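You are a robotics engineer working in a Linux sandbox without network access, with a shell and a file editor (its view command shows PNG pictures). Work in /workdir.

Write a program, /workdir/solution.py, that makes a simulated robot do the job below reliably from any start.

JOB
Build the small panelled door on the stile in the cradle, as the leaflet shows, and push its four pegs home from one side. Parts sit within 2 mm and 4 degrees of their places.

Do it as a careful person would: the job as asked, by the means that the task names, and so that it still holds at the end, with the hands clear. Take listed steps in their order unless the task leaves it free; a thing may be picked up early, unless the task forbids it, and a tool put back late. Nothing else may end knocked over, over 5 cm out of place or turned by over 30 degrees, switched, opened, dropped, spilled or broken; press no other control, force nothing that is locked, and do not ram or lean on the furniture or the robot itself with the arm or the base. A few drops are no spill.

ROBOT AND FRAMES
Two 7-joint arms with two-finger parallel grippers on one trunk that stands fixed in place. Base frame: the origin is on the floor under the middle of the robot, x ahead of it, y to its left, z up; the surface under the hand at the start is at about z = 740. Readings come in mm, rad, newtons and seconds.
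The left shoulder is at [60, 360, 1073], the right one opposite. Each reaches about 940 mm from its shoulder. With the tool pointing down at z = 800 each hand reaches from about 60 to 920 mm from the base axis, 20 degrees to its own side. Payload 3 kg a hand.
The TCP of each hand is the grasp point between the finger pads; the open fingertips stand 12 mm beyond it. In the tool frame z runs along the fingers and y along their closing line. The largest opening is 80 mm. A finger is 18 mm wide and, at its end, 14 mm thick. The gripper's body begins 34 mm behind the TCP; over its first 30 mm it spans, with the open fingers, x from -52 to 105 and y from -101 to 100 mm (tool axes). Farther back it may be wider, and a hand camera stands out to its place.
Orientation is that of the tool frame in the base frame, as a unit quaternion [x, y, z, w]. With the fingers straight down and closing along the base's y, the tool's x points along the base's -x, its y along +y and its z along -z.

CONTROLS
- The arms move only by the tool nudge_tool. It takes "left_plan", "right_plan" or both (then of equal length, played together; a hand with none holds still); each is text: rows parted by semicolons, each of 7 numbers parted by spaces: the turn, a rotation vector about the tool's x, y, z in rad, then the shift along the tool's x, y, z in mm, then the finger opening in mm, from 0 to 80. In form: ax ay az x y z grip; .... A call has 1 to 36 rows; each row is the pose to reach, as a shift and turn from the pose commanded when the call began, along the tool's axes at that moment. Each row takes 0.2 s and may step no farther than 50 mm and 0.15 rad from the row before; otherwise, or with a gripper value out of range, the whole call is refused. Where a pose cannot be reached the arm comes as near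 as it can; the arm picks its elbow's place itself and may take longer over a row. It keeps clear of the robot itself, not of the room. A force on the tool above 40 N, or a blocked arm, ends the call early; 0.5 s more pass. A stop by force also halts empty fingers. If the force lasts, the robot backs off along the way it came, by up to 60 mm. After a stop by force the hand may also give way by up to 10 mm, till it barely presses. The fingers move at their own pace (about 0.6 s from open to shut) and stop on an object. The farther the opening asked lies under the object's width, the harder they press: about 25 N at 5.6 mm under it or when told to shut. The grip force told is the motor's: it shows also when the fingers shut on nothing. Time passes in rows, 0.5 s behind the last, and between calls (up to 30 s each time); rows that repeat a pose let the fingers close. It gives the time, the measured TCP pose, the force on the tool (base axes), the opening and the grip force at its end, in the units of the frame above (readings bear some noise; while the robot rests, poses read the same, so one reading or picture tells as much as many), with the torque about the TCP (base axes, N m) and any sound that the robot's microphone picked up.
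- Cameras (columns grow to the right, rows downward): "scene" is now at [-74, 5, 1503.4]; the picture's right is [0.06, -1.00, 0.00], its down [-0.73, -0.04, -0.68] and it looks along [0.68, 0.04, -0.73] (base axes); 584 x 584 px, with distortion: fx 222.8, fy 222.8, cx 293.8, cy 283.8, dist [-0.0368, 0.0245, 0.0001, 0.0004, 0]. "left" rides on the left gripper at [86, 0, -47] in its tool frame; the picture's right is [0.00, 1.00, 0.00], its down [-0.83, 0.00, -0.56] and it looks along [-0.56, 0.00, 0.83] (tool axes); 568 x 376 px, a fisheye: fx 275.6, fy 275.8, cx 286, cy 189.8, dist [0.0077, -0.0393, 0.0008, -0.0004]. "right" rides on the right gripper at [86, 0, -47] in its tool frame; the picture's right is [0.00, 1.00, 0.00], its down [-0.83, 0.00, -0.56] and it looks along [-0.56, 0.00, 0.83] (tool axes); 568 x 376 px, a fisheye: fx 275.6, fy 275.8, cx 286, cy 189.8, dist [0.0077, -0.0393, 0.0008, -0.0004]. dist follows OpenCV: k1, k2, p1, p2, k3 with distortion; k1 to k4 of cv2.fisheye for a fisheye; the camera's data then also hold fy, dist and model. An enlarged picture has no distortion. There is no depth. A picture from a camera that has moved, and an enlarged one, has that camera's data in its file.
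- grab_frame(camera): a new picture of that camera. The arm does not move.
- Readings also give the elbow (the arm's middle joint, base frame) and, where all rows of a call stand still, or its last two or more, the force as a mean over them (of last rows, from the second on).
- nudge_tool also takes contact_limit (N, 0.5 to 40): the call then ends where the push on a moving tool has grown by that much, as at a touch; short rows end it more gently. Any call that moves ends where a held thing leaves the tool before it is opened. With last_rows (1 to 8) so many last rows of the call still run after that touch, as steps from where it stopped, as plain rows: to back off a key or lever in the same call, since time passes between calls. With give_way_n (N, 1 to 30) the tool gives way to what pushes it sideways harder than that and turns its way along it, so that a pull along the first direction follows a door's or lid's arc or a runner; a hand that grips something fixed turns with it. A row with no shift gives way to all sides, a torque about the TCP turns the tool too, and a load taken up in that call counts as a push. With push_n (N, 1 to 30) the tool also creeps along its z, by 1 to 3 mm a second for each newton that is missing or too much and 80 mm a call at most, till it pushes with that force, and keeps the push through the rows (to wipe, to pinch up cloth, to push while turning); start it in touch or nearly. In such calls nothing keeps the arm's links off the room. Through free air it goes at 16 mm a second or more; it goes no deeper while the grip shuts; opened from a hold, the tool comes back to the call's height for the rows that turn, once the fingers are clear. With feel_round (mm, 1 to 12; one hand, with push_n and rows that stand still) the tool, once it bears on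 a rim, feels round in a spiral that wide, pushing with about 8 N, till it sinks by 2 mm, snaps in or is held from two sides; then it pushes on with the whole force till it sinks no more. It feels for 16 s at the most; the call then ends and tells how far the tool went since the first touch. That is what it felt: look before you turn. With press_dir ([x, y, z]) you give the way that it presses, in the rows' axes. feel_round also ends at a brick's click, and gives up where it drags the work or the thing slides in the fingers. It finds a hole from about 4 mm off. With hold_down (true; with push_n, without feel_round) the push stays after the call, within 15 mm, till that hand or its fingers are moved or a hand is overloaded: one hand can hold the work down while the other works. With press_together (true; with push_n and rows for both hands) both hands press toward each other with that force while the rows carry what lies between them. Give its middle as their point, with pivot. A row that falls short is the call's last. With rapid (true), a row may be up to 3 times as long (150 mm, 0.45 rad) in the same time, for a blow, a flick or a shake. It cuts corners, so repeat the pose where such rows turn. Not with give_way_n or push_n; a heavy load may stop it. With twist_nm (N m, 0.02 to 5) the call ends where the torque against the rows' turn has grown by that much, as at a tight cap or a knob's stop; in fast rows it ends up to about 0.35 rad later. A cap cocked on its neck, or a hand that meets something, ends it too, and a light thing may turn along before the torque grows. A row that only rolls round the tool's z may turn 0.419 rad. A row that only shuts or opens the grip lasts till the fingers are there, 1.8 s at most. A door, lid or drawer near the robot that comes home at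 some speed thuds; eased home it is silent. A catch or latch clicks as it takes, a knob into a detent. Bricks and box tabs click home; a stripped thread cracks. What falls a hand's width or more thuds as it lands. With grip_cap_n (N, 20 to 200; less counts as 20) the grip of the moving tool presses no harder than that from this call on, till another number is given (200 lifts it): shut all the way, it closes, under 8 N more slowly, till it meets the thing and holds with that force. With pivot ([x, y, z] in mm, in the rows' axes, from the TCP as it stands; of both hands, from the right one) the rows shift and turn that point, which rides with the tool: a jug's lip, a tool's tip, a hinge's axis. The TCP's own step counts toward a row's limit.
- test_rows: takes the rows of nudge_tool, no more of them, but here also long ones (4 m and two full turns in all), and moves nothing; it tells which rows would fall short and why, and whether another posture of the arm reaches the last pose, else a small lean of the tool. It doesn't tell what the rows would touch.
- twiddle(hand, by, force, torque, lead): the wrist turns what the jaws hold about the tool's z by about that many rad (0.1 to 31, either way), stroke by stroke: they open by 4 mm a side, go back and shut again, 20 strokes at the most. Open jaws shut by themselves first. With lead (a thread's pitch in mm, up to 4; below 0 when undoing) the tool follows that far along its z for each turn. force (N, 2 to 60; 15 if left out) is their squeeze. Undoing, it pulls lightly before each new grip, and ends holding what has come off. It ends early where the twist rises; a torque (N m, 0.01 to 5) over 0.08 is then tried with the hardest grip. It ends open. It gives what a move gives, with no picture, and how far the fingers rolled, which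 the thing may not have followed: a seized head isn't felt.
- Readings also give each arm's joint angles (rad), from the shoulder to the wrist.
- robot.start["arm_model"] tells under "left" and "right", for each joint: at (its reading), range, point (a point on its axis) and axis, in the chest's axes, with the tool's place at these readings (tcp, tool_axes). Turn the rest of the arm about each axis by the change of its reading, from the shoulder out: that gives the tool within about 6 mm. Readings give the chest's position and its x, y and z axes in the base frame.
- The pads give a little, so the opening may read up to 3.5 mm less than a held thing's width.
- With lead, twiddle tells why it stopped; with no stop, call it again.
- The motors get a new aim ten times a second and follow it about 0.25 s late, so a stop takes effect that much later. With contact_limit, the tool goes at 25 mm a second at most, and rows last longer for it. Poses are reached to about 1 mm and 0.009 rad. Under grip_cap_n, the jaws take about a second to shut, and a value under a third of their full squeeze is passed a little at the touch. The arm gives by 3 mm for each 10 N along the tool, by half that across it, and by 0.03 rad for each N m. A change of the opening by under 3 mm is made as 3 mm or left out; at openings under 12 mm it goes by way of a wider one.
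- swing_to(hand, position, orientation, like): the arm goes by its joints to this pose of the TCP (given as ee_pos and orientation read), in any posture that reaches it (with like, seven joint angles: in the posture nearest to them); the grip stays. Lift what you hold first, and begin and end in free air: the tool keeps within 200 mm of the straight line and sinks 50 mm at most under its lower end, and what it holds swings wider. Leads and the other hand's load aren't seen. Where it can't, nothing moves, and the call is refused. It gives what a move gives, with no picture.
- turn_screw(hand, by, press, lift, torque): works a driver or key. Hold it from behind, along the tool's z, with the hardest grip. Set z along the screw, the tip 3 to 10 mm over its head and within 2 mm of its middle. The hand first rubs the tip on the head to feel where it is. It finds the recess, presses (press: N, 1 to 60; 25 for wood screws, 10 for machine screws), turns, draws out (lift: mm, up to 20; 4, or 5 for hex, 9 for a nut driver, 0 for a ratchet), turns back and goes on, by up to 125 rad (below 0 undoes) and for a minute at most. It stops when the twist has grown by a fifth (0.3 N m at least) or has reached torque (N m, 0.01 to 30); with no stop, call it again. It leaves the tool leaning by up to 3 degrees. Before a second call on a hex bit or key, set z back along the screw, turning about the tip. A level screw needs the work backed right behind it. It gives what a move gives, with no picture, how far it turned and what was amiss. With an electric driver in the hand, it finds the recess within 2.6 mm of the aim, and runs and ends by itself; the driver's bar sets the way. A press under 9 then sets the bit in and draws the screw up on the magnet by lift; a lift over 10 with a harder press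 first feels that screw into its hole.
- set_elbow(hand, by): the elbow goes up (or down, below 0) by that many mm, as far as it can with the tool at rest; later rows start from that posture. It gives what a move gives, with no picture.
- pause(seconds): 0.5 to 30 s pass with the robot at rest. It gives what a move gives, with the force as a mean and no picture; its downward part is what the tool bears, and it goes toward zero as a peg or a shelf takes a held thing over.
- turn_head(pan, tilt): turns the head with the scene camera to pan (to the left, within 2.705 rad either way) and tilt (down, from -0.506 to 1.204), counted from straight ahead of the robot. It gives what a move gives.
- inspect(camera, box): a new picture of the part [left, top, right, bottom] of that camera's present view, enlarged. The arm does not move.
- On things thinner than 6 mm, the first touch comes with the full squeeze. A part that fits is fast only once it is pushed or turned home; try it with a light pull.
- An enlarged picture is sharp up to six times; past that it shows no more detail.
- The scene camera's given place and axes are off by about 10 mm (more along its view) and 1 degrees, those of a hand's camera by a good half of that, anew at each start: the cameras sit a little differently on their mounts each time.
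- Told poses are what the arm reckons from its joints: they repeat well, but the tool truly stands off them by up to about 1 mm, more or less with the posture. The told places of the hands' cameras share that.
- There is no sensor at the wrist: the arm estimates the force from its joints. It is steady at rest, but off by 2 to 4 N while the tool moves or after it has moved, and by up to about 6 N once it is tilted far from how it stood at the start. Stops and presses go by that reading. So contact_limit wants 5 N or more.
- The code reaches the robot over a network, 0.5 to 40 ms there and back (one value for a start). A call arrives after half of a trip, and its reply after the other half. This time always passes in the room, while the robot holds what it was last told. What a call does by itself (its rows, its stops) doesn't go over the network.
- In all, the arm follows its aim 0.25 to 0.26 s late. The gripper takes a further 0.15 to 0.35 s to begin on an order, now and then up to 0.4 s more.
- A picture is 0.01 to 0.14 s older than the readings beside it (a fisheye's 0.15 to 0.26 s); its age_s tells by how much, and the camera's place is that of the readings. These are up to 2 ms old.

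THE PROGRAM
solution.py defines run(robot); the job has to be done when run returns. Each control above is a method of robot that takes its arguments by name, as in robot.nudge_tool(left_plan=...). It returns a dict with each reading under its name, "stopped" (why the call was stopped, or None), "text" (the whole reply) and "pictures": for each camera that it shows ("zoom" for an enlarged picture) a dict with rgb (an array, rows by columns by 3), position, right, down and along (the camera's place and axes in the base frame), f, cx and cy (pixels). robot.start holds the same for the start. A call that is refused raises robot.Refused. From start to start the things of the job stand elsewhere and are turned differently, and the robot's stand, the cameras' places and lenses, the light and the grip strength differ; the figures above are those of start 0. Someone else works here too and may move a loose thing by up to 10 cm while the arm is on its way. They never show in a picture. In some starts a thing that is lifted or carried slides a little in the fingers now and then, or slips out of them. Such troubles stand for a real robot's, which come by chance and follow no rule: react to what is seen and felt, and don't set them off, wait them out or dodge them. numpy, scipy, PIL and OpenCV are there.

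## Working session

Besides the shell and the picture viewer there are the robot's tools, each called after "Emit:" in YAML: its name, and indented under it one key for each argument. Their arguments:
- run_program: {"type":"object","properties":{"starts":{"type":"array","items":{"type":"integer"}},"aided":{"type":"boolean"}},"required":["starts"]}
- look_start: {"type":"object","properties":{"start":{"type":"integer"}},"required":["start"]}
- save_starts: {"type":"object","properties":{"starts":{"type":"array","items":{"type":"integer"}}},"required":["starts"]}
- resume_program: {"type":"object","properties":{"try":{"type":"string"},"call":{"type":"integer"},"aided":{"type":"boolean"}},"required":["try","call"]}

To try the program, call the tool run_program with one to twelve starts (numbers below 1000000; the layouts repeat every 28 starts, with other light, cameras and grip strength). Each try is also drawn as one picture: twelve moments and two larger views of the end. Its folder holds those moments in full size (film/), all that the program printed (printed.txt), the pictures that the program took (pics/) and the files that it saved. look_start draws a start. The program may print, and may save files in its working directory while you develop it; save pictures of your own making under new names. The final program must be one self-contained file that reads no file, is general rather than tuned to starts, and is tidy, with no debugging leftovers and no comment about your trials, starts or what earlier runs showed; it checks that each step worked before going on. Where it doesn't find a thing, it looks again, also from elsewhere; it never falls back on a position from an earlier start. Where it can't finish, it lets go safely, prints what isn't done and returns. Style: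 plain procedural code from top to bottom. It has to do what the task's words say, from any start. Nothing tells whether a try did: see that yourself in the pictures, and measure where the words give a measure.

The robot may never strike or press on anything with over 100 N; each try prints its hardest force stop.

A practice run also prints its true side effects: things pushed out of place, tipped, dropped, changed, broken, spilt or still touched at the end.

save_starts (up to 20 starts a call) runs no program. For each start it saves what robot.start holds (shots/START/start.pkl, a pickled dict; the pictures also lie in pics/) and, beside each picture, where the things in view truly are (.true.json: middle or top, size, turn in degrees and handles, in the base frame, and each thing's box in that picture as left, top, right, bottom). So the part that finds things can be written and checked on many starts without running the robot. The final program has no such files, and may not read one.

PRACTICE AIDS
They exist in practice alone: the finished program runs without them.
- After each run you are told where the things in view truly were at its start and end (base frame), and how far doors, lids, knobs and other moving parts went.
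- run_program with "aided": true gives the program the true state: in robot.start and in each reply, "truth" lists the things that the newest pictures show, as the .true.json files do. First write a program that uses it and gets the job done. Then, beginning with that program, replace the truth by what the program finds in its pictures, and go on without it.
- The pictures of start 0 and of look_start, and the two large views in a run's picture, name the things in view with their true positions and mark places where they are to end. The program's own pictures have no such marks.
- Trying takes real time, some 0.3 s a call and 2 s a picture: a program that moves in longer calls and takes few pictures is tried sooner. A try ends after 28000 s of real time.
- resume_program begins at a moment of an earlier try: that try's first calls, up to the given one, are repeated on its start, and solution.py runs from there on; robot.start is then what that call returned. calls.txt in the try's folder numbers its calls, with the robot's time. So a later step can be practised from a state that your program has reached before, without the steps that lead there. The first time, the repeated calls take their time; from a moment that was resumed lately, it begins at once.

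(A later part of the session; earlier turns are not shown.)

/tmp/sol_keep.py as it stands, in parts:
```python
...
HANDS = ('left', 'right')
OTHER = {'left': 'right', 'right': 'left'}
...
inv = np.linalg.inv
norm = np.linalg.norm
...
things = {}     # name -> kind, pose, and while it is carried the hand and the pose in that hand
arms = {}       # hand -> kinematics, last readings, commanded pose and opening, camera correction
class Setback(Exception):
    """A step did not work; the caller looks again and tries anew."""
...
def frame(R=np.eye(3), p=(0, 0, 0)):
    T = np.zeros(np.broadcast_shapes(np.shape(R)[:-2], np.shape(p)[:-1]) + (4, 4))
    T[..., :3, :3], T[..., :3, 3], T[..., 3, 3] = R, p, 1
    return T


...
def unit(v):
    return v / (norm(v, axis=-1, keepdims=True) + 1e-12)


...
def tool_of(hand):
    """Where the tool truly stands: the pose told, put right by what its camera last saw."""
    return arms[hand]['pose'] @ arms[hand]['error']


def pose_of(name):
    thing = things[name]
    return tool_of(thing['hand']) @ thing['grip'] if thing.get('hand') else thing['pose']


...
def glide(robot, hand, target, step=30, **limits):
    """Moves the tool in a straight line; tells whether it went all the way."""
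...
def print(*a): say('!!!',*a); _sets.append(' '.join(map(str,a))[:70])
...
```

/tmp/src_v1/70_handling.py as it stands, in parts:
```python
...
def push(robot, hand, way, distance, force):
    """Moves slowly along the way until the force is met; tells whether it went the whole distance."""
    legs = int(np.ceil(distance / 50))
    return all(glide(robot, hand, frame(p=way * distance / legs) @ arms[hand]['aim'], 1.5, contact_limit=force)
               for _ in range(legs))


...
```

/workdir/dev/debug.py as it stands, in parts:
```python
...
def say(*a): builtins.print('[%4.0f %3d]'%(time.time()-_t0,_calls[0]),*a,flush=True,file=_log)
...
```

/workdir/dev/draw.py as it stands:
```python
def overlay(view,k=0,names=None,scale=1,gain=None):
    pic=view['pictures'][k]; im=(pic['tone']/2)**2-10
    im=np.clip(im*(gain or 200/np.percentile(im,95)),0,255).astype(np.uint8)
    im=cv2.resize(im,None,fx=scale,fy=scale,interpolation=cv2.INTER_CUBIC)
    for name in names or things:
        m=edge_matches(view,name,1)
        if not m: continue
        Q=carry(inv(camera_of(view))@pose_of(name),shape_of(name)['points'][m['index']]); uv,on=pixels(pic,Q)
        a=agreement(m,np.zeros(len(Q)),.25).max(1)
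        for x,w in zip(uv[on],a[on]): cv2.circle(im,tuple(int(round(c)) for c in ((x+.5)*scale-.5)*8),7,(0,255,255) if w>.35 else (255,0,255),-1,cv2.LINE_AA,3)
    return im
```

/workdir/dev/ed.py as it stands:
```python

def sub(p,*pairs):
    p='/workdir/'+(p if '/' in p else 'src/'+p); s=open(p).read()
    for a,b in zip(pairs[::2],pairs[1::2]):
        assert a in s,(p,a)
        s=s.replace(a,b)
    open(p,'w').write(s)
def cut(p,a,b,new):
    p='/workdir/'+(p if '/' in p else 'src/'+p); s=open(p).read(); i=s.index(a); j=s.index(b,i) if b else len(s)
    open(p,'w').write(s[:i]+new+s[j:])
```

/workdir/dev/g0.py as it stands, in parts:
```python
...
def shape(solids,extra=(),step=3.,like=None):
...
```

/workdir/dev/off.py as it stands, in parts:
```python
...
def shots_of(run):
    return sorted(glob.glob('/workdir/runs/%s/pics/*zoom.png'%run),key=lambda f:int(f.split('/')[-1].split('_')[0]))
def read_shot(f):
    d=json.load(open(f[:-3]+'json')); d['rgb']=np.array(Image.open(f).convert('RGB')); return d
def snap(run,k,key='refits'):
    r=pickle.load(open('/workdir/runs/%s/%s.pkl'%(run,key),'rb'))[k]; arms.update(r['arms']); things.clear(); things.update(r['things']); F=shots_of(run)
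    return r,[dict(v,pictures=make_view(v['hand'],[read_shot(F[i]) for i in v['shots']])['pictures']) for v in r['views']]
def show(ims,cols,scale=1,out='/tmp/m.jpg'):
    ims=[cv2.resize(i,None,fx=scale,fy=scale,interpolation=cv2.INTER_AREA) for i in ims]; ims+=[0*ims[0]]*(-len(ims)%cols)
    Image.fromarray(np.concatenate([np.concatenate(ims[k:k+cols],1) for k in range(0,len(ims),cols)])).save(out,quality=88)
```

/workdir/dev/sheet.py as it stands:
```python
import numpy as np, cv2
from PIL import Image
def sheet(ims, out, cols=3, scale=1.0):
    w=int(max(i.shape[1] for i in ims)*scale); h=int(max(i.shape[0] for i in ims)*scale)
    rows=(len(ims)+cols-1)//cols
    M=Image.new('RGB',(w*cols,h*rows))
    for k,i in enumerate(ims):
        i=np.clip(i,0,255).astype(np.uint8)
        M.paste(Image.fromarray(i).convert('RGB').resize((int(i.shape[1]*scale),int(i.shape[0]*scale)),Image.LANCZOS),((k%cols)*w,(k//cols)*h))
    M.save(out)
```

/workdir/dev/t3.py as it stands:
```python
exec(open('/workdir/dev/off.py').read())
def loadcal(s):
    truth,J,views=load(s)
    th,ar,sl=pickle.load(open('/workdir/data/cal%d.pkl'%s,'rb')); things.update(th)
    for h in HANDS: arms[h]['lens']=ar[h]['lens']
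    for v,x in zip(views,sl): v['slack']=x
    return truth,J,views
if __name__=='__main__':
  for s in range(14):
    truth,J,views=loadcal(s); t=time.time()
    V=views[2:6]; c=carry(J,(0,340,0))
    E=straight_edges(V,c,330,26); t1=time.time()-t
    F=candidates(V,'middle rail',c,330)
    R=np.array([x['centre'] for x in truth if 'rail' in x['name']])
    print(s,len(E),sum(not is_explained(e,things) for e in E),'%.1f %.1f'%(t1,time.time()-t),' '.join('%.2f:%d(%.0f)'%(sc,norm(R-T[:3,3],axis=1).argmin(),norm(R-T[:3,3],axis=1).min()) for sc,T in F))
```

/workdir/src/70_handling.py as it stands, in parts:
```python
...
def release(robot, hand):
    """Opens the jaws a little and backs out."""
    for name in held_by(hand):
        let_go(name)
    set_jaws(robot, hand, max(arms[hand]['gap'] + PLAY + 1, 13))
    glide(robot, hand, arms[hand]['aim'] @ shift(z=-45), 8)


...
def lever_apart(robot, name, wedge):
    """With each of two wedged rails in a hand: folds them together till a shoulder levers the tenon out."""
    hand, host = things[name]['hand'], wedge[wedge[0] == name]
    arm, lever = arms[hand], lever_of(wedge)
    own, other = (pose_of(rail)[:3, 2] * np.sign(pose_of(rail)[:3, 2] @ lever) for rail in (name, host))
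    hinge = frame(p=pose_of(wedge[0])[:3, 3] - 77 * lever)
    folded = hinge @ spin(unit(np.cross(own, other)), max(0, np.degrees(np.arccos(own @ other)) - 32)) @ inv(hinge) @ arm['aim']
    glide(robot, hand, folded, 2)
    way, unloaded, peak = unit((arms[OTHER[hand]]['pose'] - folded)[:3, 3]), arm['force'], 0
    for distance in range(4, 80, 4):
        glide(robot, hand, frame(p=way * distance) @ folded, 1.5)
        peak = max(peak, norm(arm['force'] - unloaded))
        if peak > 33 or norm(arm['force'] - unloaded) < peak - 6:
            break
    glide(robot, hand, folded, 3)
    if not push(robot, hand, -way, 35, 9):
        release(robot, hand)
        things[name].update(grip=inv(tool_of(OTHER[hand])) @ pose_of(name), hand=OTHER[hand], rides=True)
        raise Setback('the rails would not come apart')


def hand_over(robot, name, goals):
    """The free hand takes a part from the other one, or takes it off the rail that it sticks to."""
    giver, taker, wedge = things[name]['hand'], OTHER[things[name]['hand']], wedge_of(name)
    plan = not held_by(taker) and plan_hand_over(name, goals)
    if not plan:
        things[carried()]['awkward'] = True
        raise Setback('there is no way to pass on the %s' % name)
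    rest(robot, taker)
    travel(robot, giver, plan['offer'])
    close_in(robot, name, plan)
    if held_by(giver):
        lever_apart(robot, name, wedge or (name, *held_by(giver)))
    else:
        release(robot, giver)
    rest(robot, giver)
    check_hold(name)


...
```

```bash
cd /workdir && cut -c1-220 runs/035_start9/log.txt | head -40
```

```text
[  11  80] --- step
[  12  81]  gap left 25.8
[  12  81] put aside rail 3
[  28  86] take rail 3 middle rail right w 26.0 skew 0 tcp in part [ 6.  0. 68.] z [ 0.07  1.   -0.07] from left
[  40  93]  refit v1 rail 3 score 0.75 n [158] moved [ 0.7  0.8  0.5 -1.3  1.3 -0.5] at [600.4  -6.7 929.1] views [0.71] [0.7] gap 25.8
[  49  97]  gap right 25.8
[  51 100]   glide right True pos [665.8 -19.5 914.7] F [1.7 1.4 0.7] other [572.   -2.2 869.5] [-0.9 -1.7 -1.8] gaps 25.8 25.8
[  53 103]   glide right True pos [663.7 -20.1 913.4] F [6.1 0.7 3.9] other [570.6  -2.6 868.9] [-4.7 -1.4 -2.9] gaps 25.8 25.8
[  55 104]   glide right True pos [661.6 -20.4 913. ] F [10.6 -0.4  3.9] other [569.   -2.7 868.2] [-8.6 -1.1 -3.6] gaps 25.8 25.8
[  57 105]   glide right True pos [659.9 -20.1 911.9] F [14.3 -1.6  6.5] other [568.   -2.4 867.4] [-12.1  -0.2  -5.1] gaps 25.8 25.8
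[  59 108]   glide right True pos [657.3 -20.4 911. ] F [18.8 -1.2  6.1] other [566.5  -2.9 866.6] [-15.    0.8  -5.8] gaps 25.8 25.8
[  61 109]   glide right True pos [655.4 -20.4 909.8] F [21.3  0.8  6.4] other [564.9  -3.  865.8] [-19.4   0.7  -6.3] gaps 25.8 25.8
[  62 110]   glide right True pos [653.  -20.9 908.8] F [23.1 -0.6  7. ] other [563.9  -3.5 865.4] [-22.2   0.6  -8.1] gaps 25.8 26.0
[  65 113]   glide right True pos [650.7 -20.  908.1] F [23.9 -1.7  8.7] other [562.6  -3.4 864.4] [-24.2   1.   -9.1] gaps 25.8 26.6
[  67 114]   glide right True pos [648.1 -19.9 907.1] F [27.2  0.3  9.3] other [561.6  -3.5 863.7] [-26.6   0.6 -10.3] gaps 25.8 26.9
[  69 115]   glide right True pos [644.2 -18.7 906.9] F [28.5 -2.7 11.4] other [561.   -3.7 862.5] [-27.3   0.1 -12.4] gaps 25.8 26.9
[  71 118]   glide right True pos [641.4 -18.5 905.7] F [31.3 -2.  12.6] other [560.3  -3.8 862.1] [-29.1   0.5 -12.9] gaps 25.8 27.4
[  73 119]   glide right True pos [638.7 -18.  904.1] F [31.8 -0.8 13.8] other [559.7  -3.8 861.5] [-31.2   0.7 -15. ] gaps 25.8 27.7
[  77 122]   glide right True pos [633.9 -15.7 903.6] F [27.9 -1.8 16.3] other [560.4  -4.  861.3] [-27.3   0.1 -16.8] gaps 25.8 28.3
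[  79 125]   glide right True pos [623.5 -13.1 898.3] F [11.1 -0.2 12.7] other [568.2  -1.4 864.7] [ -9.8   2.3 -13.2] gaps 26.3 27.4
[  86 128]   glide right True pos [665.6 -19.6 914.1] F [0.4 1.7 0.2] other [572.2  -2.5 870.1] [-0.5 -0.9 -1.5] gaps 25.5 27.4
[  93 131]   glide right True pos [696.4 -25.5 929.2] F [ 1.8  0.8 -0.2] other [572.1  -2.6 870.2] [-0.5 -1.1 -1.2] gaps 25.5 27.4
[  94 133]  push right asked 35.0 went 34.8 limit 9 True F [ 1.8  0.8 -0.2]
[  95 135] Traceback (most recent call last):
  File "solution.py", line 1945, in run
    try: _run(Spy(robot))
         ~~~~^^^^^^^^^^^^
  File "solution.py", line 1866, in run
    if not next_step(robot):
           ~~~~~~~~~^^^^^^^
  File "solution.py", line 1900, in g
    r=f(*a,**k)
  File "solution.py", line 1835, in next_step
    put_aside(robot, riders[0])
    ~~~~~~~~~^^^^^^^^^^^^^^^^^^
  File "solution.py", line 1900, in g
    r=f(*a,**k)
  File "solution.py", line 1595, in put_aside
    hand_over(robot, name, ways_in(name, goals))
    ~~~~~~~~~^^^^^^^^^^^^^^^^^^^^^^^^^^^^^^^^^^^
```

View /workdir/runs/035_start9/lever.jpg

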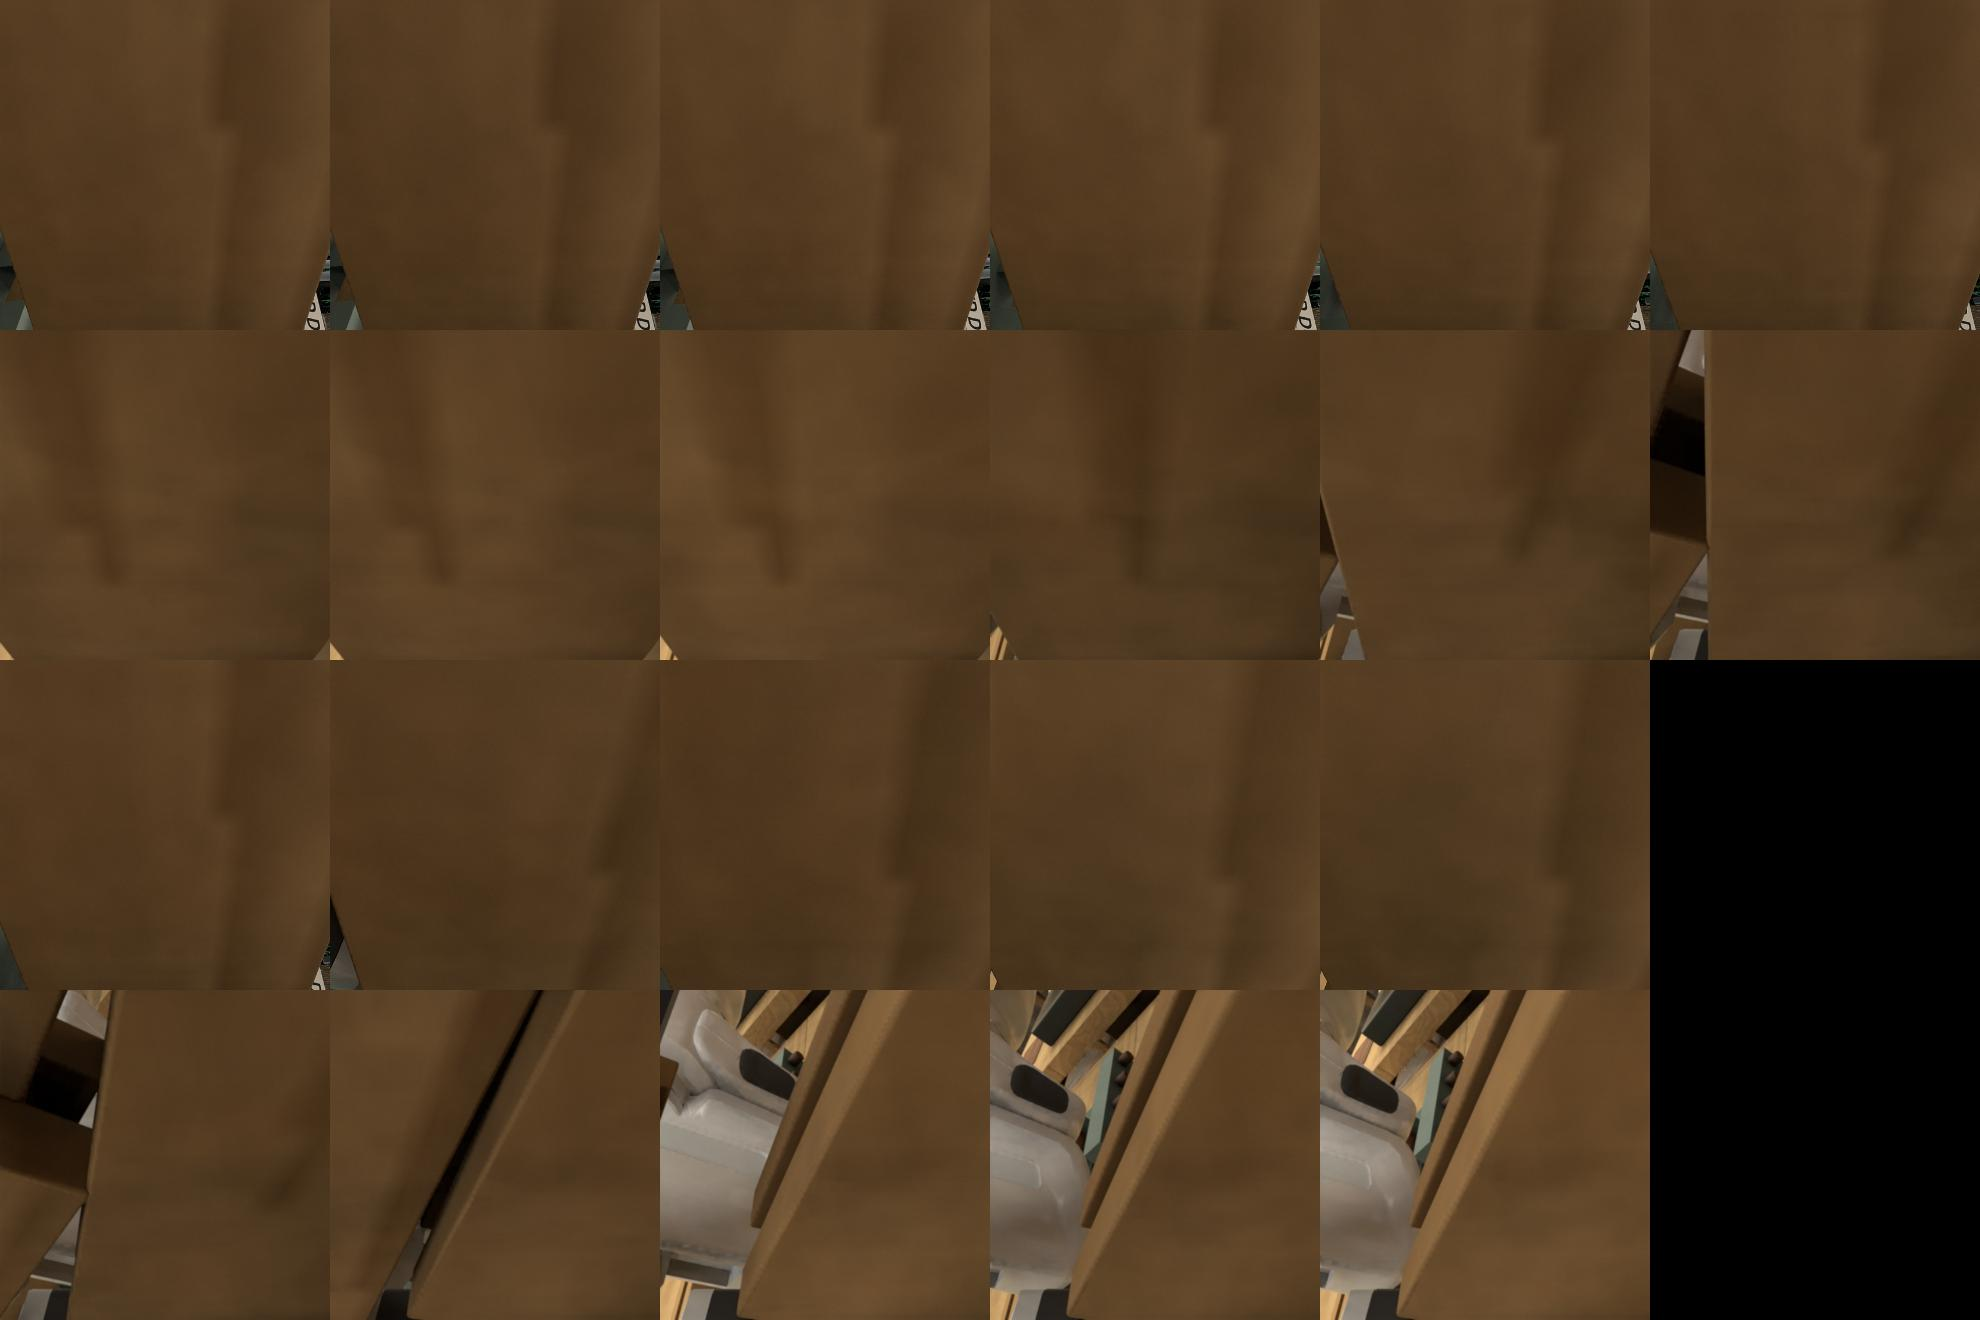

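```bash
cd /workdir && cat > /tmp/e2.py <<'EOF'
exec(open('/workdir/dev/ed.py').read())
cut('70_handling.py', "    way, unloaded, peak = unit(", "def hand_over",
"""    way = unit((arms[OTHER[hand]]['pose'] - folded)[:3, 3])
    for _ in range(4):
        peak = 0
        for distance in range(3, 80, 3):
            glide(robot, hand, frame(p=way * distance) @ folded, 1.5)
            peak = max(peak, norm(arm['force']))
            if peak > 36 or norm(arm['force']) < peak - 6:
                break
        glide(robot, hand, folded, 3)
        if push(robot, hand, -way, 35, 12):
            return
    release(robot, hand)
    things[name].update(grip=inv(tool_of(OTHER[hand])) @ pose_of(name), hand=OTHER[hand], rides=True)
    raise Setback('the rails would not come apart')


""")
EOF
python3 /tmp/e2.py; cat >> dev/debug.py <<'EOF'

_la=lever_apart
def lever_apart(robot,name,wedge):
    _g=globals()['glide']; fs=[]
    def g(robot_,hand,T,*a,**k):
        r=_g(robot_,hand,T,*a,**k); fs.append(round(float(norm(arms[hand]['force'])))); return r
    globals()['glide']=g
    try: _la(robot,name,wedge)
    finally: globals()['glide']=_g; say(' lever forces',fs,'gaps',[arms[h]['gap'] for h in HANDS])
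EOF
./build.sh; tail -c 300 src/80_job.py
```

```text
 as setback:
            print(setback)
            setbacks.append(str(setback))
    leave(robot)
    undone = [joint for joint in JOINTS if joint not in fitted() or not things[fitted()[joint]]['seated']]
    print('not in place: ' + ', '.join(undone) if undone else 'the door is built and pegged')
```

Emit:
run_program:
  starts: [37,14,15,16]

```text
start 37: the program ran to its end; ended at 898 s after 786 calls; force stops 0; side effects: none; picture: runs/036_start37/film.png
truly, at the start (base frame, mm): end rail middle [844.0, 324.0, 763.0], turned -166.0 degrees; end rail middle [753.0, 423.0, 759.0], turned 102.0 degrees; middle rail middle [793.0, 262.0, 763.0], turned -17.0 degrees; raised panel middle [820.0, -310.0, 812.0], turned -90.0 degrees; raised panel middle [895.0, -310.0, 812.0], turned -90.0 degrees; grooved stile middle [672.0, -10.0, 772.0], turned -90.0 degrees; door peg middle [723.0, -255.0, 792.0], turned -90.0 degrees; door peg middle [723.0, -295.0, 792.0], turned -90.0 degrees; door peg middle [723.0, -335.0, 792.0], turned -90.0 degrees; door peg middle [723.0, -375.0, 792.0], turned -90.0 degrees; grooved stile middle [790.0, -20.0, 796.0], turned -90.0 degrees; door jig board middle [790.0, -20.0, 772.0], turned -90.0 degrees
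truly, at the end (base frame, mm): end rail middle [791.0, -146.0, 868.0], turned 90.0 degrees; end rail middle [791.0, 106.0, 868.0], turned -90.0 degrees; middle rail middle [790.0, -20.0, 868.0], turned -90.0 degrees; raised panel middle [790.0, -83.0, 868.0], turned -90.0 degrees; raised panel middle [790.0, 42.0, 868.0], turned 90.0 degrees; grooved stile middle [791.0, -20.0, 940.0], turned 90.0 degrees; door peg middle [782.0, -146.0, 801.0], turned -90.0 degrees; door peg middle [782.0, 106.0, 801.0], turned -89.0 degrees; door peg middle [782.0, 106.0, 935.0], turned -90.0 degrees; door peg middle [783.0, -146.0, 935.0], turned -91.0 degrees; grooved stile middle [790.0, -20.0, 796.0], turned -90.0 degrees
fitted 10 proud [0.7, 0.0, 1.4, 0.6, 0.5, 0.7, 0.1, 0.0, 0.8, 0.0] ['the rail 1 sticks to another rail', 'the door is built and pegged'] 2

start 14: the program ran to its end; ended at 592 s after 464 calls; force stops 0; side effects: none; picture: runs/036_start14/film.png
truly, at the start (base frame, mm): end rail middle [814.0, 297.0, 780.0], turned -44.0 degrees; end rail middle [730.0, 210.0, 836.0], turned -90.0 degrees; middle rail middle [779.0, 282.0, 763.0], turned -177.0 degrees; raised panel middle [820.0, -310.0, 812.0], turned -90.0 degrees; raised panel middle [895.0, -310.0, 812.0], turned -90.0 degrees; grooved stile middle [672.0, -10.0, 772.0], turned -90.0 degrees; door peg middle [723.0, -255.0, 792.0], turned -90.0 degrees; door peg middle [723.0, -295.0, 792.0], turned -90.0 degrees; door peg middle [723.0, -335.0, 792.0], turned -90.0 degrees; door peg middle [723.0, -375.0, 792.0], turned -90.0 degrees; grooved stile middle [790.0, -20.0, 796.0], turned -90.0 degrees
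truly, at the end (base frame, mm): end rail middle [526.0, 340.0, 751.0], turned -180.0 degrees; end rail middle [730.0, 210.0, 836.0], turned -90.0 degrees; middle rail middle [779.0, 282.0, 763.0], turned -177.0 degrees; raised panel middle [820.0, -310.0, 812.0], turned -90.0 degrees; raised panel middle [895.0, -310.0, 812.0], turned -90.0 degrees; grooved stile middle [672.0, -10.0, 772.0], turned -90.0 degrees; door peg middle [723.0, -255.0, 792.0], turned -90.0 degrees; door peg middle [723.0, -295.0, 792.0], turned -90.0 degrees; door peg middle [723.0, -335.0, 792.0], turned -90.0 degrees; door peg middle [723.0, -375.0, 792.0], turned -90.0 degrees; grooved stile middle [790.0, -20.0, 796.0], turned -90.0 degrees
fitted 0 proud [] ['there is no grip on the middle rail', 'there is no grip on the middle rail', 'there is no grip on the middle rail', 'there is no grip on the middle rail', 'not in place: middle rail, left end rail, right end rail, left panel, '] 5

start 15: the program ran to its end; ended at 801 s after 789 calls; force stops 0; side effects: none; picture: runs/036_start15/film.png
truly, at the start (base frame, mm): end rail middle [772.0, 462.0, 763.0], turned 11.0 degrees; end rail middle [858.0, 316.0, 763.0], turned -160.0 degrees; middle rail middle [764.0, 262.0, 763.0], turned -24.0 degrees; raised panel middle [820.0, -210.0, 812.0], turned -90.0 degrees; raised panel middle [895.0, -210.0, 812.0], turned -90.0 degrees; grooved stile middle [672.0, 90.0, 772.0], turned -90.0 degrees; door peg middle [723.0, -155.0, 792.0], turned -90.0 degrees; door peg middle [723.0, -195.0, 792.0], turned -90.0 degrees; door peg middle [723.0, -235.0, 792.0], turned -90.0 degrees; door peg middle [723.0, -275.0, 792.0], turned -90.0 degrees; grooved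 stile middle [790.0, 80.0, 796.0], turned -90.0 degrees
truly, at the end (base frame, mm): end rail middle [790.0, 205.0, 868.0], turned -90.0 degrees; end rail middle [790.0, -47.0, 868.0], turned 90.0 degrees; middle rail middle [790.0, 79.0, 868.0], turned -90.0 degrees; raised panel middle [790.0, 16.0, 868.0], turned -90.0 degrees; raised panel middle [791.0, 142.0, 868.0], turned 90.0 degrees; grooved stile middle [790.0, 79.0, 940.0], turned -90.0 degrees; door peg middle [782.0, -47.0, 801.0], turned -90.0 degrees; door peg middle [782.0, 205.0, 801.0], turned -88.0 degrees; door peg middle [782.0, -47.0, 935.0], turned -92.0 degrees; door peg middle [783.0, 205.0, 935.0], turned -88.0 degrees; grooved stile middle [790.0, 79.0, 796.0], turned -90.0 degrees
fitted 10 proud [0.7, 0.3, 1.0, 0.4, 0.5, 0.8, 0.7, 0.5, 0.1, 0.1] ['the door is built and pegged'] 1

start 16: the program ran to its end; ended at 2940 s after 2753 calls; force stops 1, the hardest at 48 N; side effects: none; picture: runs/036_start16/film.png
truly, at the start (base frame, mm): end rail middle [852.0, 245.0, 763.0], turned 12.0 degrees; end rail middle [730.0, 260.0, 836.0], turned -90.0 degrees; middle rail middle [783.0, 427.0, 763.0], turned 174.0 degrees; raised panel middle [820.0, -260.0, 812.0], turned -90.0 degrees; raised panel middle [895.0, -260.0, 812.0], turned -90.0 degrees; grooved stile middle [672.0, 40.0, 772.0], turned -90.0 degrees; door peg middle [723.0, -205.0, 792.0], turned -90.0 degrees; door peg middle [723.0, -245.0, 792.0], turned -90.0 degrees; door peg middle [723.0, -285.0, 792.0], turned -90.0 degrees; door peg middle [723.0, -325.0, 792.0], turned -90.0 degrees; grooved stile middle [790.0, 29.0, 796.0], turned -90.0 degrees
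truly, at the end (base frame, mm): end rail middle [972.0, 358.0, 763.0], turned 8.0 degrees; end rail middle [855.0, 395.0, 836.0], turned -94.0 degrees; middle rail middle [899.0, 160.0, 868.0], turned 86.0 degrees; raised panel middle [909.0, -131.0, 812.0], turned -94.0 degrees; raised panel middle [984.0, -136.0, 812.0], turned -94.0 degrees; grooved stile middle [780.0, 166.0, 772.0], turned -94.0 degrees; door peg middle [816.0, -70.0, 792.0], turned -90.0 degrees; door peg middle [814.0, -110.0, 792.0], turned -90.0 degrees; door peg middle [811.0, -149.0, 792.0], turned -91.0 degrees; door peg middle [808.0, -189.0, 792.0], turned -91.0 degrees; grooved stile middle [899.0, 160.0, 796.0], turned -94.0 degrees
fitted 1 proud [0.2] ['there is no grip on the end rail', 'not found: rail 2', 'not found: rail 2', 'not found: rail 2', 'not found: rail 2', 'not in place: left end rail, right end rail, left panel, right panel, '] 12
```

```bash
cd /workdir && cut -c1-200 runs/036_start14/log.txt | head -50; echo; cut -c1-200 runs/036_start16/log.txt | head -70; grep lever runs/036_start37/log.txt
```

```text
[   0   0] --- step
[  70  70] calibrated True [790.3  -20.82 740.67  -0.02  -0.02  -0.  ] [array([-0.24, -6.32,  0.29, -0.21, -0.06, -0.17]), array([  1.65,   1.8 , -10.95,  -0.44,  -0.08,   0.26])] [0.82 0.79 0.69 0.77
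[ 101  70]  pick_out rail 1 0.58 
[ 108  70]  pick_out rail 2 0.58 
[ 115  70]  pick_out rail 3 0.58 
[ 164  99]  pick_out rail 1 0.54 
[ 170  99]  pick_out rail 2 0.54 
[ 177  99]  pick_out rail 3 0.54 
[ 224 129]  pick_out rail 1 0.51 
[ 231 129]  pick_out rail 2 0.51 
[ 238 129]  pick_out rail 3 0.51 
[ 287 162]  pick_out rail 1 0.43 
[ 293 162]  pick_out rail 2 0.43 
[ 299 162]  pick_out rail 3 0.43 
[ 345 193]  pick_out rail 1 0.49 
[ 353 193]  pick_out rail 2 0.49 
[ 360 193]  pick_out rail 3 0.49 
[ 406 223]  pick_out rail 1 0.41 
[ 412 223]  pick_out rail 2 0.40 
[ 418 223]  pick_out rail 3 0.40 
[ 461 253]  pick_out rail 1 0.43 
[ 467 253]  pick_out rail 2 0.43 
[ 473 253]  pick_out rail 3 0.43 
[ 516 285]  pick_out rail 1 0.57 [814.66 296.62 780.62]
[ 521 285]  pick_out rail 2 0.58 [779.32 281.41 763.71]
[ 527 285]  pick_out rail 3 0.45 
[ 570 314]  pick_out rail 3 0.48 
[ 605 344]  pick_out rail 3 0.51 [733.65  40.37 845.05]
[ 605 344]  votes {'rail 1': ('end', [-217.0, 0.0, -185.0]), 'rail 2': ('mid', [0.0, -45.0, -35.0]), 'rail 3': ('end', [0.0, -5.0, -117.0])}
[ 605 344] --- step
[ 605 344] put aside rail 1
[ 605 344] take rail 1 end rail left w 40.0 skew 0 tcp in part [  8.6   0.  -21.5] z [ 0.02  0.35 -0.94] from None
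[ 616 351]  refit v1 rail 1 score 0.88 n [260] moved [ 0.3 -0.1 -0.1 -0.2 -0.2  0.5] at [814.9 296.4 780.8] views [0.58] [0.4]
[ 622 355]  gap left 39.8
[ 628 359]  refit v2 rail 1 score 0.78 n [207] moved [-0.6  0.3 -0.6  0.1  0.3 -0.4] at [814.5 295.5 840.9] views [0.49] [0.3] gap 39.8
[ 628 359]  votes {'rail 1': ('end', [-222.0, 0.0, -185.0]), 'rail 2': ('mid', [0.0, -45.0, -35.0]), 'rail 3': ('end', [0.0, -5.0, -117.0])}
[ 640 366]  refit v3 rail 1 score 0.69 n [207] moved [ 0.1 -0.2  0.1  0.1 -0.   0.3] at [526.2 339.  806.8] views [0.39] [0.4] gap 39.8
[ 646 368]  push left asked 8.0 went 5.3 limit 8 False F [ 2.2 -0.9 -0.5]
[ 649 373]  refit v4 rail 1 score 0.72 n [258] moved [-0.   0.   0.1 -0.1 -0.1 -0.4] at [526.2 339.2 751.9] views [0.55] [0.2]
[ 649 373] --- step
[ 651 373] !!! there is no grip on the middle rail
[ 651 373] --- step
[ 682 403]  pick_out rail 2 0.61 [779.67 281.56 763.62]
[ 682 403]  votes {'rail 1': ('end', [-222.0, 0.0, -185.0]), 'rail 3': ('end', [0.0, -5.0, -117.0]), 'rail 2': ('mid', [0.0, -40.0, -40.0])}
[ 682 403] --- step
[ 684 403] !!! there is no grip on the middle rail
[ 684 403] --- step
[ 720 433]  pick_out rail 2 0.61 [779.59 281.54 763.71]
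[ 721 433]  votes {'rail 1': ('end', [-222.0, 0.0, -185.0]), 'rail 3': ('end', [0.0, -5.0, -117.0]), 'rail 2': ('mid', [0.0, -37.0, -38.0])}
[ 721 433] --- step

[   0   0] --- step
[  71  70] calibrated True [789.99  29.84 740.45  -0.     0.03   0.  ] [array([-2.28, -0.14, -7.27, -0.15, -0.1 ,  0.54]), array([ 1.44,  2.4 ,  3.18, -0.13,  0.21,  0.13])] [0.73 0.79 0.73 0.74 0.75 
[  92  70]  pick_out rail 1 0.71 [782.91 427.01 763.68]
[  96  70]  pick_out rail 2 0.69 [852.54 244.82 763.6 ]
[ 105  70]  pick_out rail 3 0.43 
[ 152  99]  pick_out rail 3 0.45 
[ 193 128]  pick_out rail 3 0.34 
[ 236 158]  pick_out rail 3 0.41 
[ 274 188]  pick_out rail 3 0.50 
[ 314 218]  pick_out rail 3 0.43 
[ 355 248]  pick_out rail 3 0.46 
[ 398 280]  pick_out rail 3 0.43 
[ 437 309]  pick_out rail 3 0.46 
[ 475 338]  pick_out rail 3 0.38 
[ 517 368]  pick_out rail 3 0.44 
[ 550 398]  pick_out rail 3 0.52 [837.39   9.93 775.54]
[ 551 398]  votes {'rail 1': ('mid', [0.0, -35.0, -98.0]), 'rail 2': ('end', [-115.0, 0.0, -73.0]), 'rail 3': ('end', [-0.0, 0.0, -0.0])}
[ 551 398] --- step
[ 551 398] take rail 1 middle rail left w 40.0 skew 0 tcp in part [-9.  0. 20.] z [-0.02 -0.   -1.  ] from None
[ 560 404]  refit v1 rail 1 score 0.82 n [300] moved [-0.4  0.2 -0.4 -0.   0.1 -1. ] at [783.5 426.9 763.5] views [0.54] [0.8]
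[ 566 408]  gap left 39.1
[ 572 412]  refit v2 rail 1 score 0.80 n [260] moved [-0.2  0.3 -0.2 -0.1 -0.4  0.1] at [783.1 426.6 823.8] views [0.44] [0.4] gap 39.1
[ 572 412]  votes {'rail 1': ('mid', [0.0, -42.0, -105.0]), 'rail 2': ('end', [-115.0, 0.0, -73.0]), 'rail 3': ('end', [-0.0, 0.0, -0.0])}
[ 580 417] insert rail 1 middle rail left short 0 z [ 1. -0.  0.]
[ 592 428]  refit v3 rail 1 score 0.72 n [259, 451] moved [ 0.4 -0.   1.2  0.1 -0.1 -0. ] at [790.7  30.4 933.4] views [0.51 0.56] [1.3 0.5] gap 39.1
[ 592 428]  votes {'rail 1': ('mid', [0.0, -100.0, -123.0]), 'rail 2': ('end', [-115.0, 0.0, -73.0]), 'rail 3': ('end', [-0.0, 0.0, -0.0])}
[ 602 437]  refit v4 rail 1 score 0.76 n [259, 433] moved [-0.1  0.1  0.1  0.  -0.  -0.1] at [789.9  29.7 902.3] views [0.6  0.53] [1.2 0.6] gap 39.1
[ 611 439]  push left asked 37.1 went 33.7 limit 8 True F [-4.1 -0.1 -0.6]
[ 620 449]  refit v5 rail 1 score 0.79 n [254, 451] moved [-0.3  0.1 -0.1 -0.1 -0.  -0.1] at [789.3  29.5 868.5] views [0.63 0.61] [1.  0.7]
[ 620 449] SEATED rail 1 middle rail [0.17 0.24 0.28] jig [789.43  29.52 740.42   0.03]
[ 620 449] --- step
[ 623 451] take rail 2 end rail left w 40.0 skew 0 tcp in part [-8.9   0.   19.22] z [ 0.06 -0.25 -0.97] from None
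[ 627 454] !!! the left arm stopped on its way: None
[ 627 454] --- step
[ 628 454] take rail 2 end rail left w 40.0 skew 0 tcp in part [-8.9   0.   19.22] z [ 0.06 -0.25 -0.97] from None
[ 632 456]    TEXT swing_to stopped (left hand): the force on the tool passed its limit at 48 N (the readings are from after the stop); the commanded pose is now the measured one
[ 632 456] !!! the left arm stopped on its way: stopped (left hand): the force on the tool passed its limit at 48 N (the readings are from after the stop); the commanded pose is now the measured one
[ 632 456] --- step
[ 633 456] take rail 2 end rail left w 40.0 skew 0 tcp in part [-8.9   0.   19.22] z [ 0.06 -0.25 -0.97] from None
[ 639 460] !!! the left arm stopped on its way: None
[ 639 460] --- step
[ 640 460] take rail 2 end rail left w 40.0 skew 0 tcp in part [-8.9   0.   19.22] z [ 0.06 -0.25 -0.97] from None
[ 646 465]  refit v6 rail 2 score 0.14 n [281] moved [-0.   0.1  0.1  0.  -0.  -0. ] at [851.2 244.2 763.9] views [0.11] [0.4]
[ 646 465] !!! the rail 2 is not where it was
[ 646 465] --- step
[ 680 494]  pick_out rail 2 0.61 [950.01 372.14 763.17]
[ 680 494]  votes {'rail 3': ('end', [-0.0, 0.0, -0.0]), 'rail 2': ('end', [-179.0, 0.0, -154.0])}
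[ 680 494] --- step
[ 681 494] !!! there is no grip on the end rail
[ 681 494] --- step
[ 724 524]  pick_out rail 3 0.45 
[ 763 553]  pick_out rail 3 0.50 
[ 800 584]  pick_out rail 3 0.45 
[ 837 614]  pick_out rail 3 0.38 
[ 874 644]  pick_out rail 3 0.46 
[ 911 675]  pick_out rail 3 0.38 
[ 948 706]  pick_out rail 3 0.44 
[ 988 737]  pick_out rail 3 0.45 
[1025 766]  pick_out rail 3 0.45 
[1059 796]  pick_out rail 3 0.48 [865.55 119.99 807.74]
[1059 796]  votes {'rail 2': ('end', [-179.0, 0.0, -154.0]), 'rail 3': ('end', [-1.0, 0.0, -45.0])}
[1059 796] --- step
[1060 796] take rail 3 end rail left w 7.8 skew 18 tcp in part [  0.     2.9  -68.78] z [ 0.81 -0.44 -0.38] from None
[1071 803]  refit v7 rail 3 score 0.32 n [499] moved [ 0.1 -0.1  0.1 -0.  -0.  -0. ] at [866.1 120.1 807.7] views [0.18] [0.6]
[1071 803] !!! the rail 3 is not where it was
[1071 803] --- step
[1116 834]  pick_out rail 3 0.44 
[1157 863]  pick_out rail 3 0.49 
[1194 892]  pick_out rail 3 0.42 
[1233 922]  pick_out rail 3 0.49 
[ 211 114]  lever forces [3, 4, 8, 10, 12, 15, 18, 19, 20, 23, 22, 22, 25, 24, 25, 11, 4, 3] gaps [28.1, 25.3]
```

```bash
cd /workdir && ls runs/036_start14/pics | head -60 | tr '\n' ' '; cat dev/t12.py dev/off.py dev/mont.py
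```

```text
000_left.json 000_left.png 000_right.json 000_right.png 000_scene.json 000_scene.png 005_zoom.json 005_zoom.png 007_zoom.json 007_zoom.png 012_zoom.json 012_zoom.png 013_zoom.json 013_zoom.png 014_zoom.json 014_zoom.png 015_zoom.json 015_zoom.png 016_zoom.json 016_zoom.png 021_zoom.json 021_zoom.png 022_zoom.json 022_zoom.png 023_zoom.json 023_zoom.png 024_zoom.json 024_zoom.png 025_zoom.json 025_zoom.png 030_zoom.json 030_zoom.png 031_zoom.json 031_zoom.png 032_zoom.json 032_zoom.png 033_zoom.json 033_zoom.png 034_zoom.json 034_zoom.png 037_zoom.json 037_zoom.png 039_zoom.json 039_zoom.png 040_zoom.json 040_zoom.png 041_zoom.json 041_zoom.png 042_zoom.json 042_zoom.png 049_zoom.json 049_zoom.png 050_zoom.json 050_zoom.png 051_zoom.json 051_zoom.png 052_zoom.json 052_zoom.png 053_zoom.json 053_zoom.png __name__='x'; exec(open('/workdir/dev/t3.py').read())
_po=pick_out; sc=[]
def pick_out(*a): r=_po(*a); sc.append(r); return r
def survey(*a): raise Setback('again')
for s in map(int,sys.argv[1:]):
    truth,J,views=loadcal(s); t=time.time(); sc.clear()
    try: find_parts(None,RAILS,carry(J,(-10,330,20)),views[2:6])
    except Setback as e: print(e)
    R=[x for x in truth if 'rail' in x['name']]; out=[]
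    for n in RAILS:
        if n in things:
            x=min(R,key=lambda x:norm(x['centre']-pose_of(n)[:3,3])); out.append('%.1f%s'%(norm(x['centre']-pose_of(n)[:3,3]),'' if x['name']==things[n]['kind'] else ' KIND'))
    print(s,np.array(sc),out,'%.0fs'%(time.time()-t),flush=True)
import sys,glob,pickle,time
sys.path.insert(0,'/workdir/dev')
from sheet import sheet
for _f in sorted(glob.glob('/workdir/src/*.py')): exec(compile(open(_f).read(),_f,'exec'))
exec(open('/workdir/dev/draw.py').read())
np.set_printoptions(precision=2,suppress=True,linewidth=170)
def load(s):
    truth,J,log=pickle.load(open('/workdir/data/%d.pkl'%s,'rb'))
    things.clear(); views=[]
    for l in log:
        arms.clear(); arms.update({h:dict(a,error=np.eye(4)) for h,a in l['arms'].items()})
        views.append(make_view(l['hand'],l['pics']))
    return truth,J,views
import json
from PIL import Image
def shots_of(run):
    return sorted(glob.glob('/workdir/runs/%s/pics/*zoom.png'%run),key=lambda f:int(f.split('/')[-1].split('_')[0]))
def read_shot(f):
    d=json.load(open(f[:-3]+'json')); d['rgb']=np.array(Image.open(f).convert('RGB')); return d
def snap(run,k,key='refits'):
    r=pickle.load(open('/workdir/runs/%s/%s.pkl'%(run,key),'rb'))[k]; arms.update(r['arms']); things.clear(); things.update(r['things']); F=shots_of(run)
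    return r,[dict(v,pictures=make_view(v['hand'],[read_shot(F[i]) for i in v['shots']])['pictures']) for v in r['views']]
def show(ims,cols,scale=1,out='/tmp/m.jpg'):
    ims=[cv2.resize(i,None,fx=scale,fy=scale,interpolation=cv2.INTER_AREA) for i in ims]; ims+=[0*ims[0]]*(-len(ims)%cols)
    Image.fromarray(np.concatenate([np.concatenate(ims[k:k+cols],1) for k in range(0,len(ims),cols)])).save(out,quality=88)
import sys, numpy as np
from PIL import Image
def mont(files, out, cols=2, scale=1.0):
    ims=[Image.open(f).convert('RGB') for f in files]
    w=int(max(i.width for i in ims)*scale); h=int(max(i.height for i in ims)*scale)
    rows=(len(ims)+cols-1)//cols
    M=Image.new('RGB',(w*cols,h*rows))
    for k,i in enumerate(ims):
        M.paste(i.resize((int(i.width*scale),int(i.height*scale)),Image.LANCZOS),((k%cols)*w,(k//cols)*h))
    M.save(out)
if __name__=='__main__':
    mont(sys.argv[4:], sys.argv[1], int(sys.argv[2]), float(sys.argv[3]))
```

```bash
cd /workdir && cat > /tmp/a.py <<'EOF'
exec(open('/workdir/dev/off.py').read())
ims=[]
for run in ('036_start14','036_start16'):
    r,views=snap(run,0,'finds')
    ims+=[read_shot(shots_of(run)[v['shots'][0]])['rgb'] for v in r['views']]
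print([i.shape for i in ims])
show(ims,4,.5 if ims[0].shape[0]>700 else .8)
EOF
python3 /tmp/a.py
```

```text
[(568, 568, 3), (568, 568, 3), (568, 568, 3), (568, 568, 3), (568, 568, 3), (568, 568, 3), (568, 568, 3), (568, 568, 3)]
```

View /tmp/m.jpg

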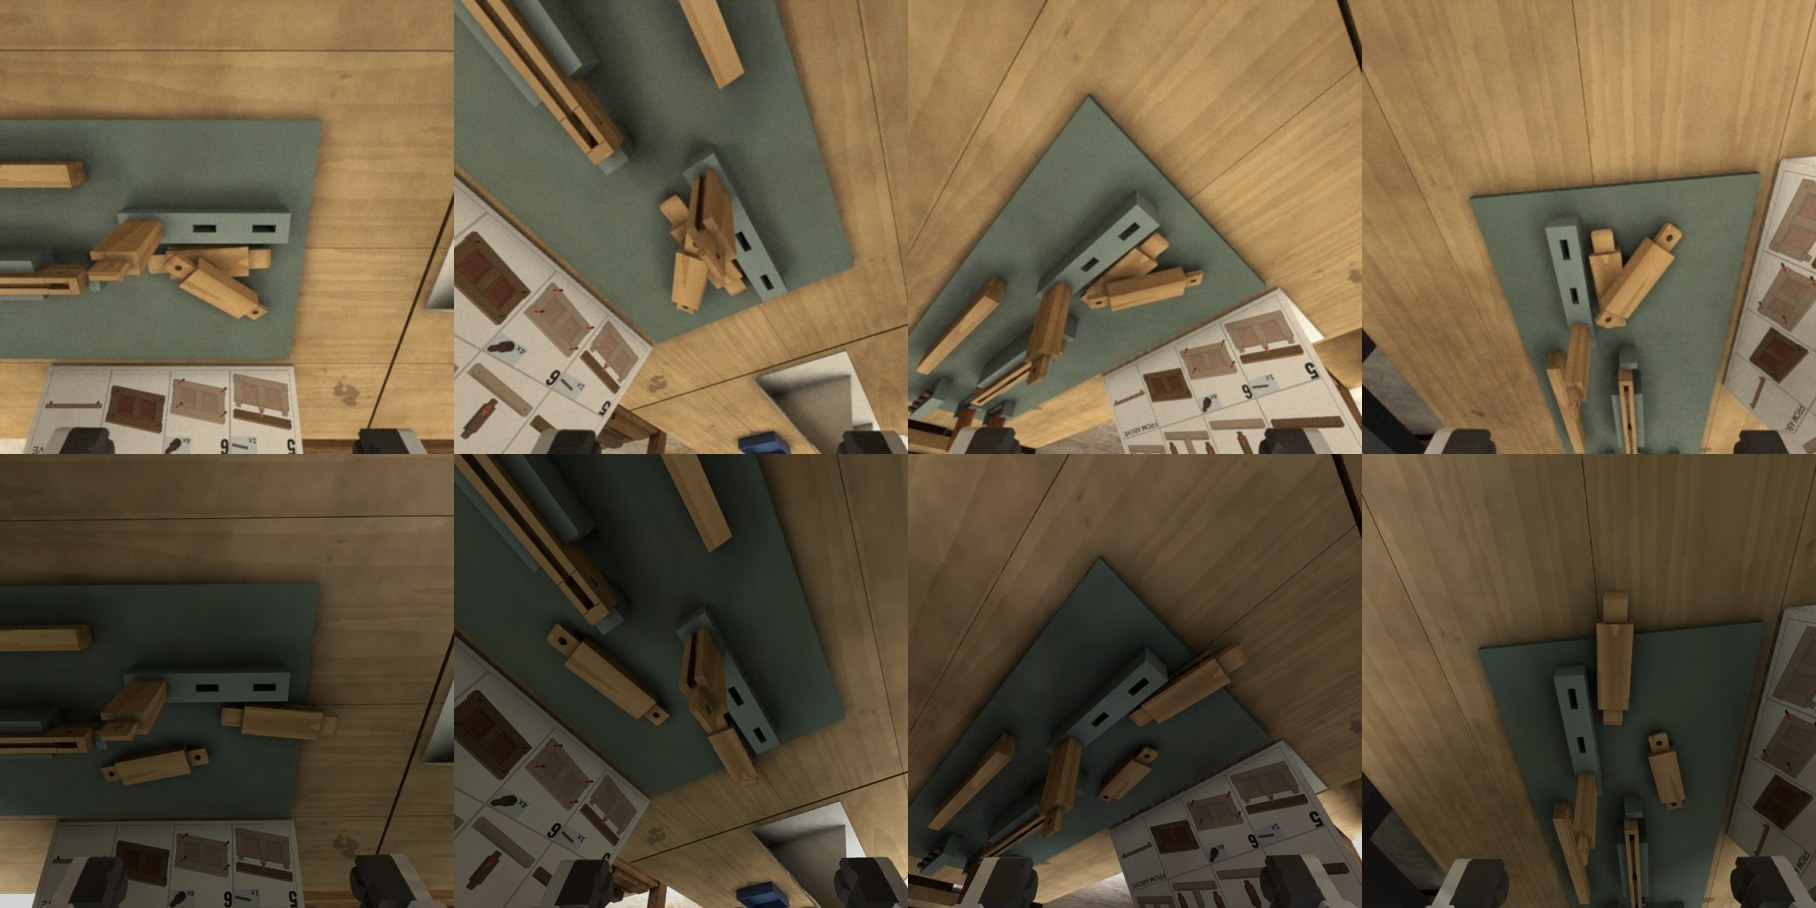

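Emit:
save_starts:
  starts: [17,18,19,20,21,22,23,24,25,26,27]

```text
shots/17: start.pkl, pics/000_scene.true.json, pics/000_right.true.json, pics/000_left.true.json
shots/18: start.pkl, pics/000_scene.true.json, pics/000_right.true.json, pics/000_left.true.json
shots/19: start.pkl, pics/000_scene.true.json, pics/000_right.true.json, pics/000_left.true.json
shots/20: start.pkl, pics/000_scene.true.json, pics/000_right.true.json, pics/000_left.true.json
shots/21: start.pkl, pics/000_scene.true.json, pics/000_right.true.json, pics/000_left.true.json
shots/22: start.pkl, pics/000_scene.true.json, pics/000_right.true.json, pics/000_left.true.json
shots/23: start.pkl, pics/000_scene.true.json, pics/000_right.true.json, pics/000_left.true.json
shots/24: start.pkl, pics/000_scene.true.json, pics/000_right.true.json, pics/000_left.true.json
shots/25: start.pkl, pics/000_scene.true.json, pics/000_right.true.json, pics/000_left.true.json
shots/26: start.pkl, pics/000_scene.true.json, pics/000_right.true.json, pics/000_left.true.json
shots/27: start.pkl, pics/000_scene.true.json, pics/000_right.true.json, pics/000_left.true.json
```

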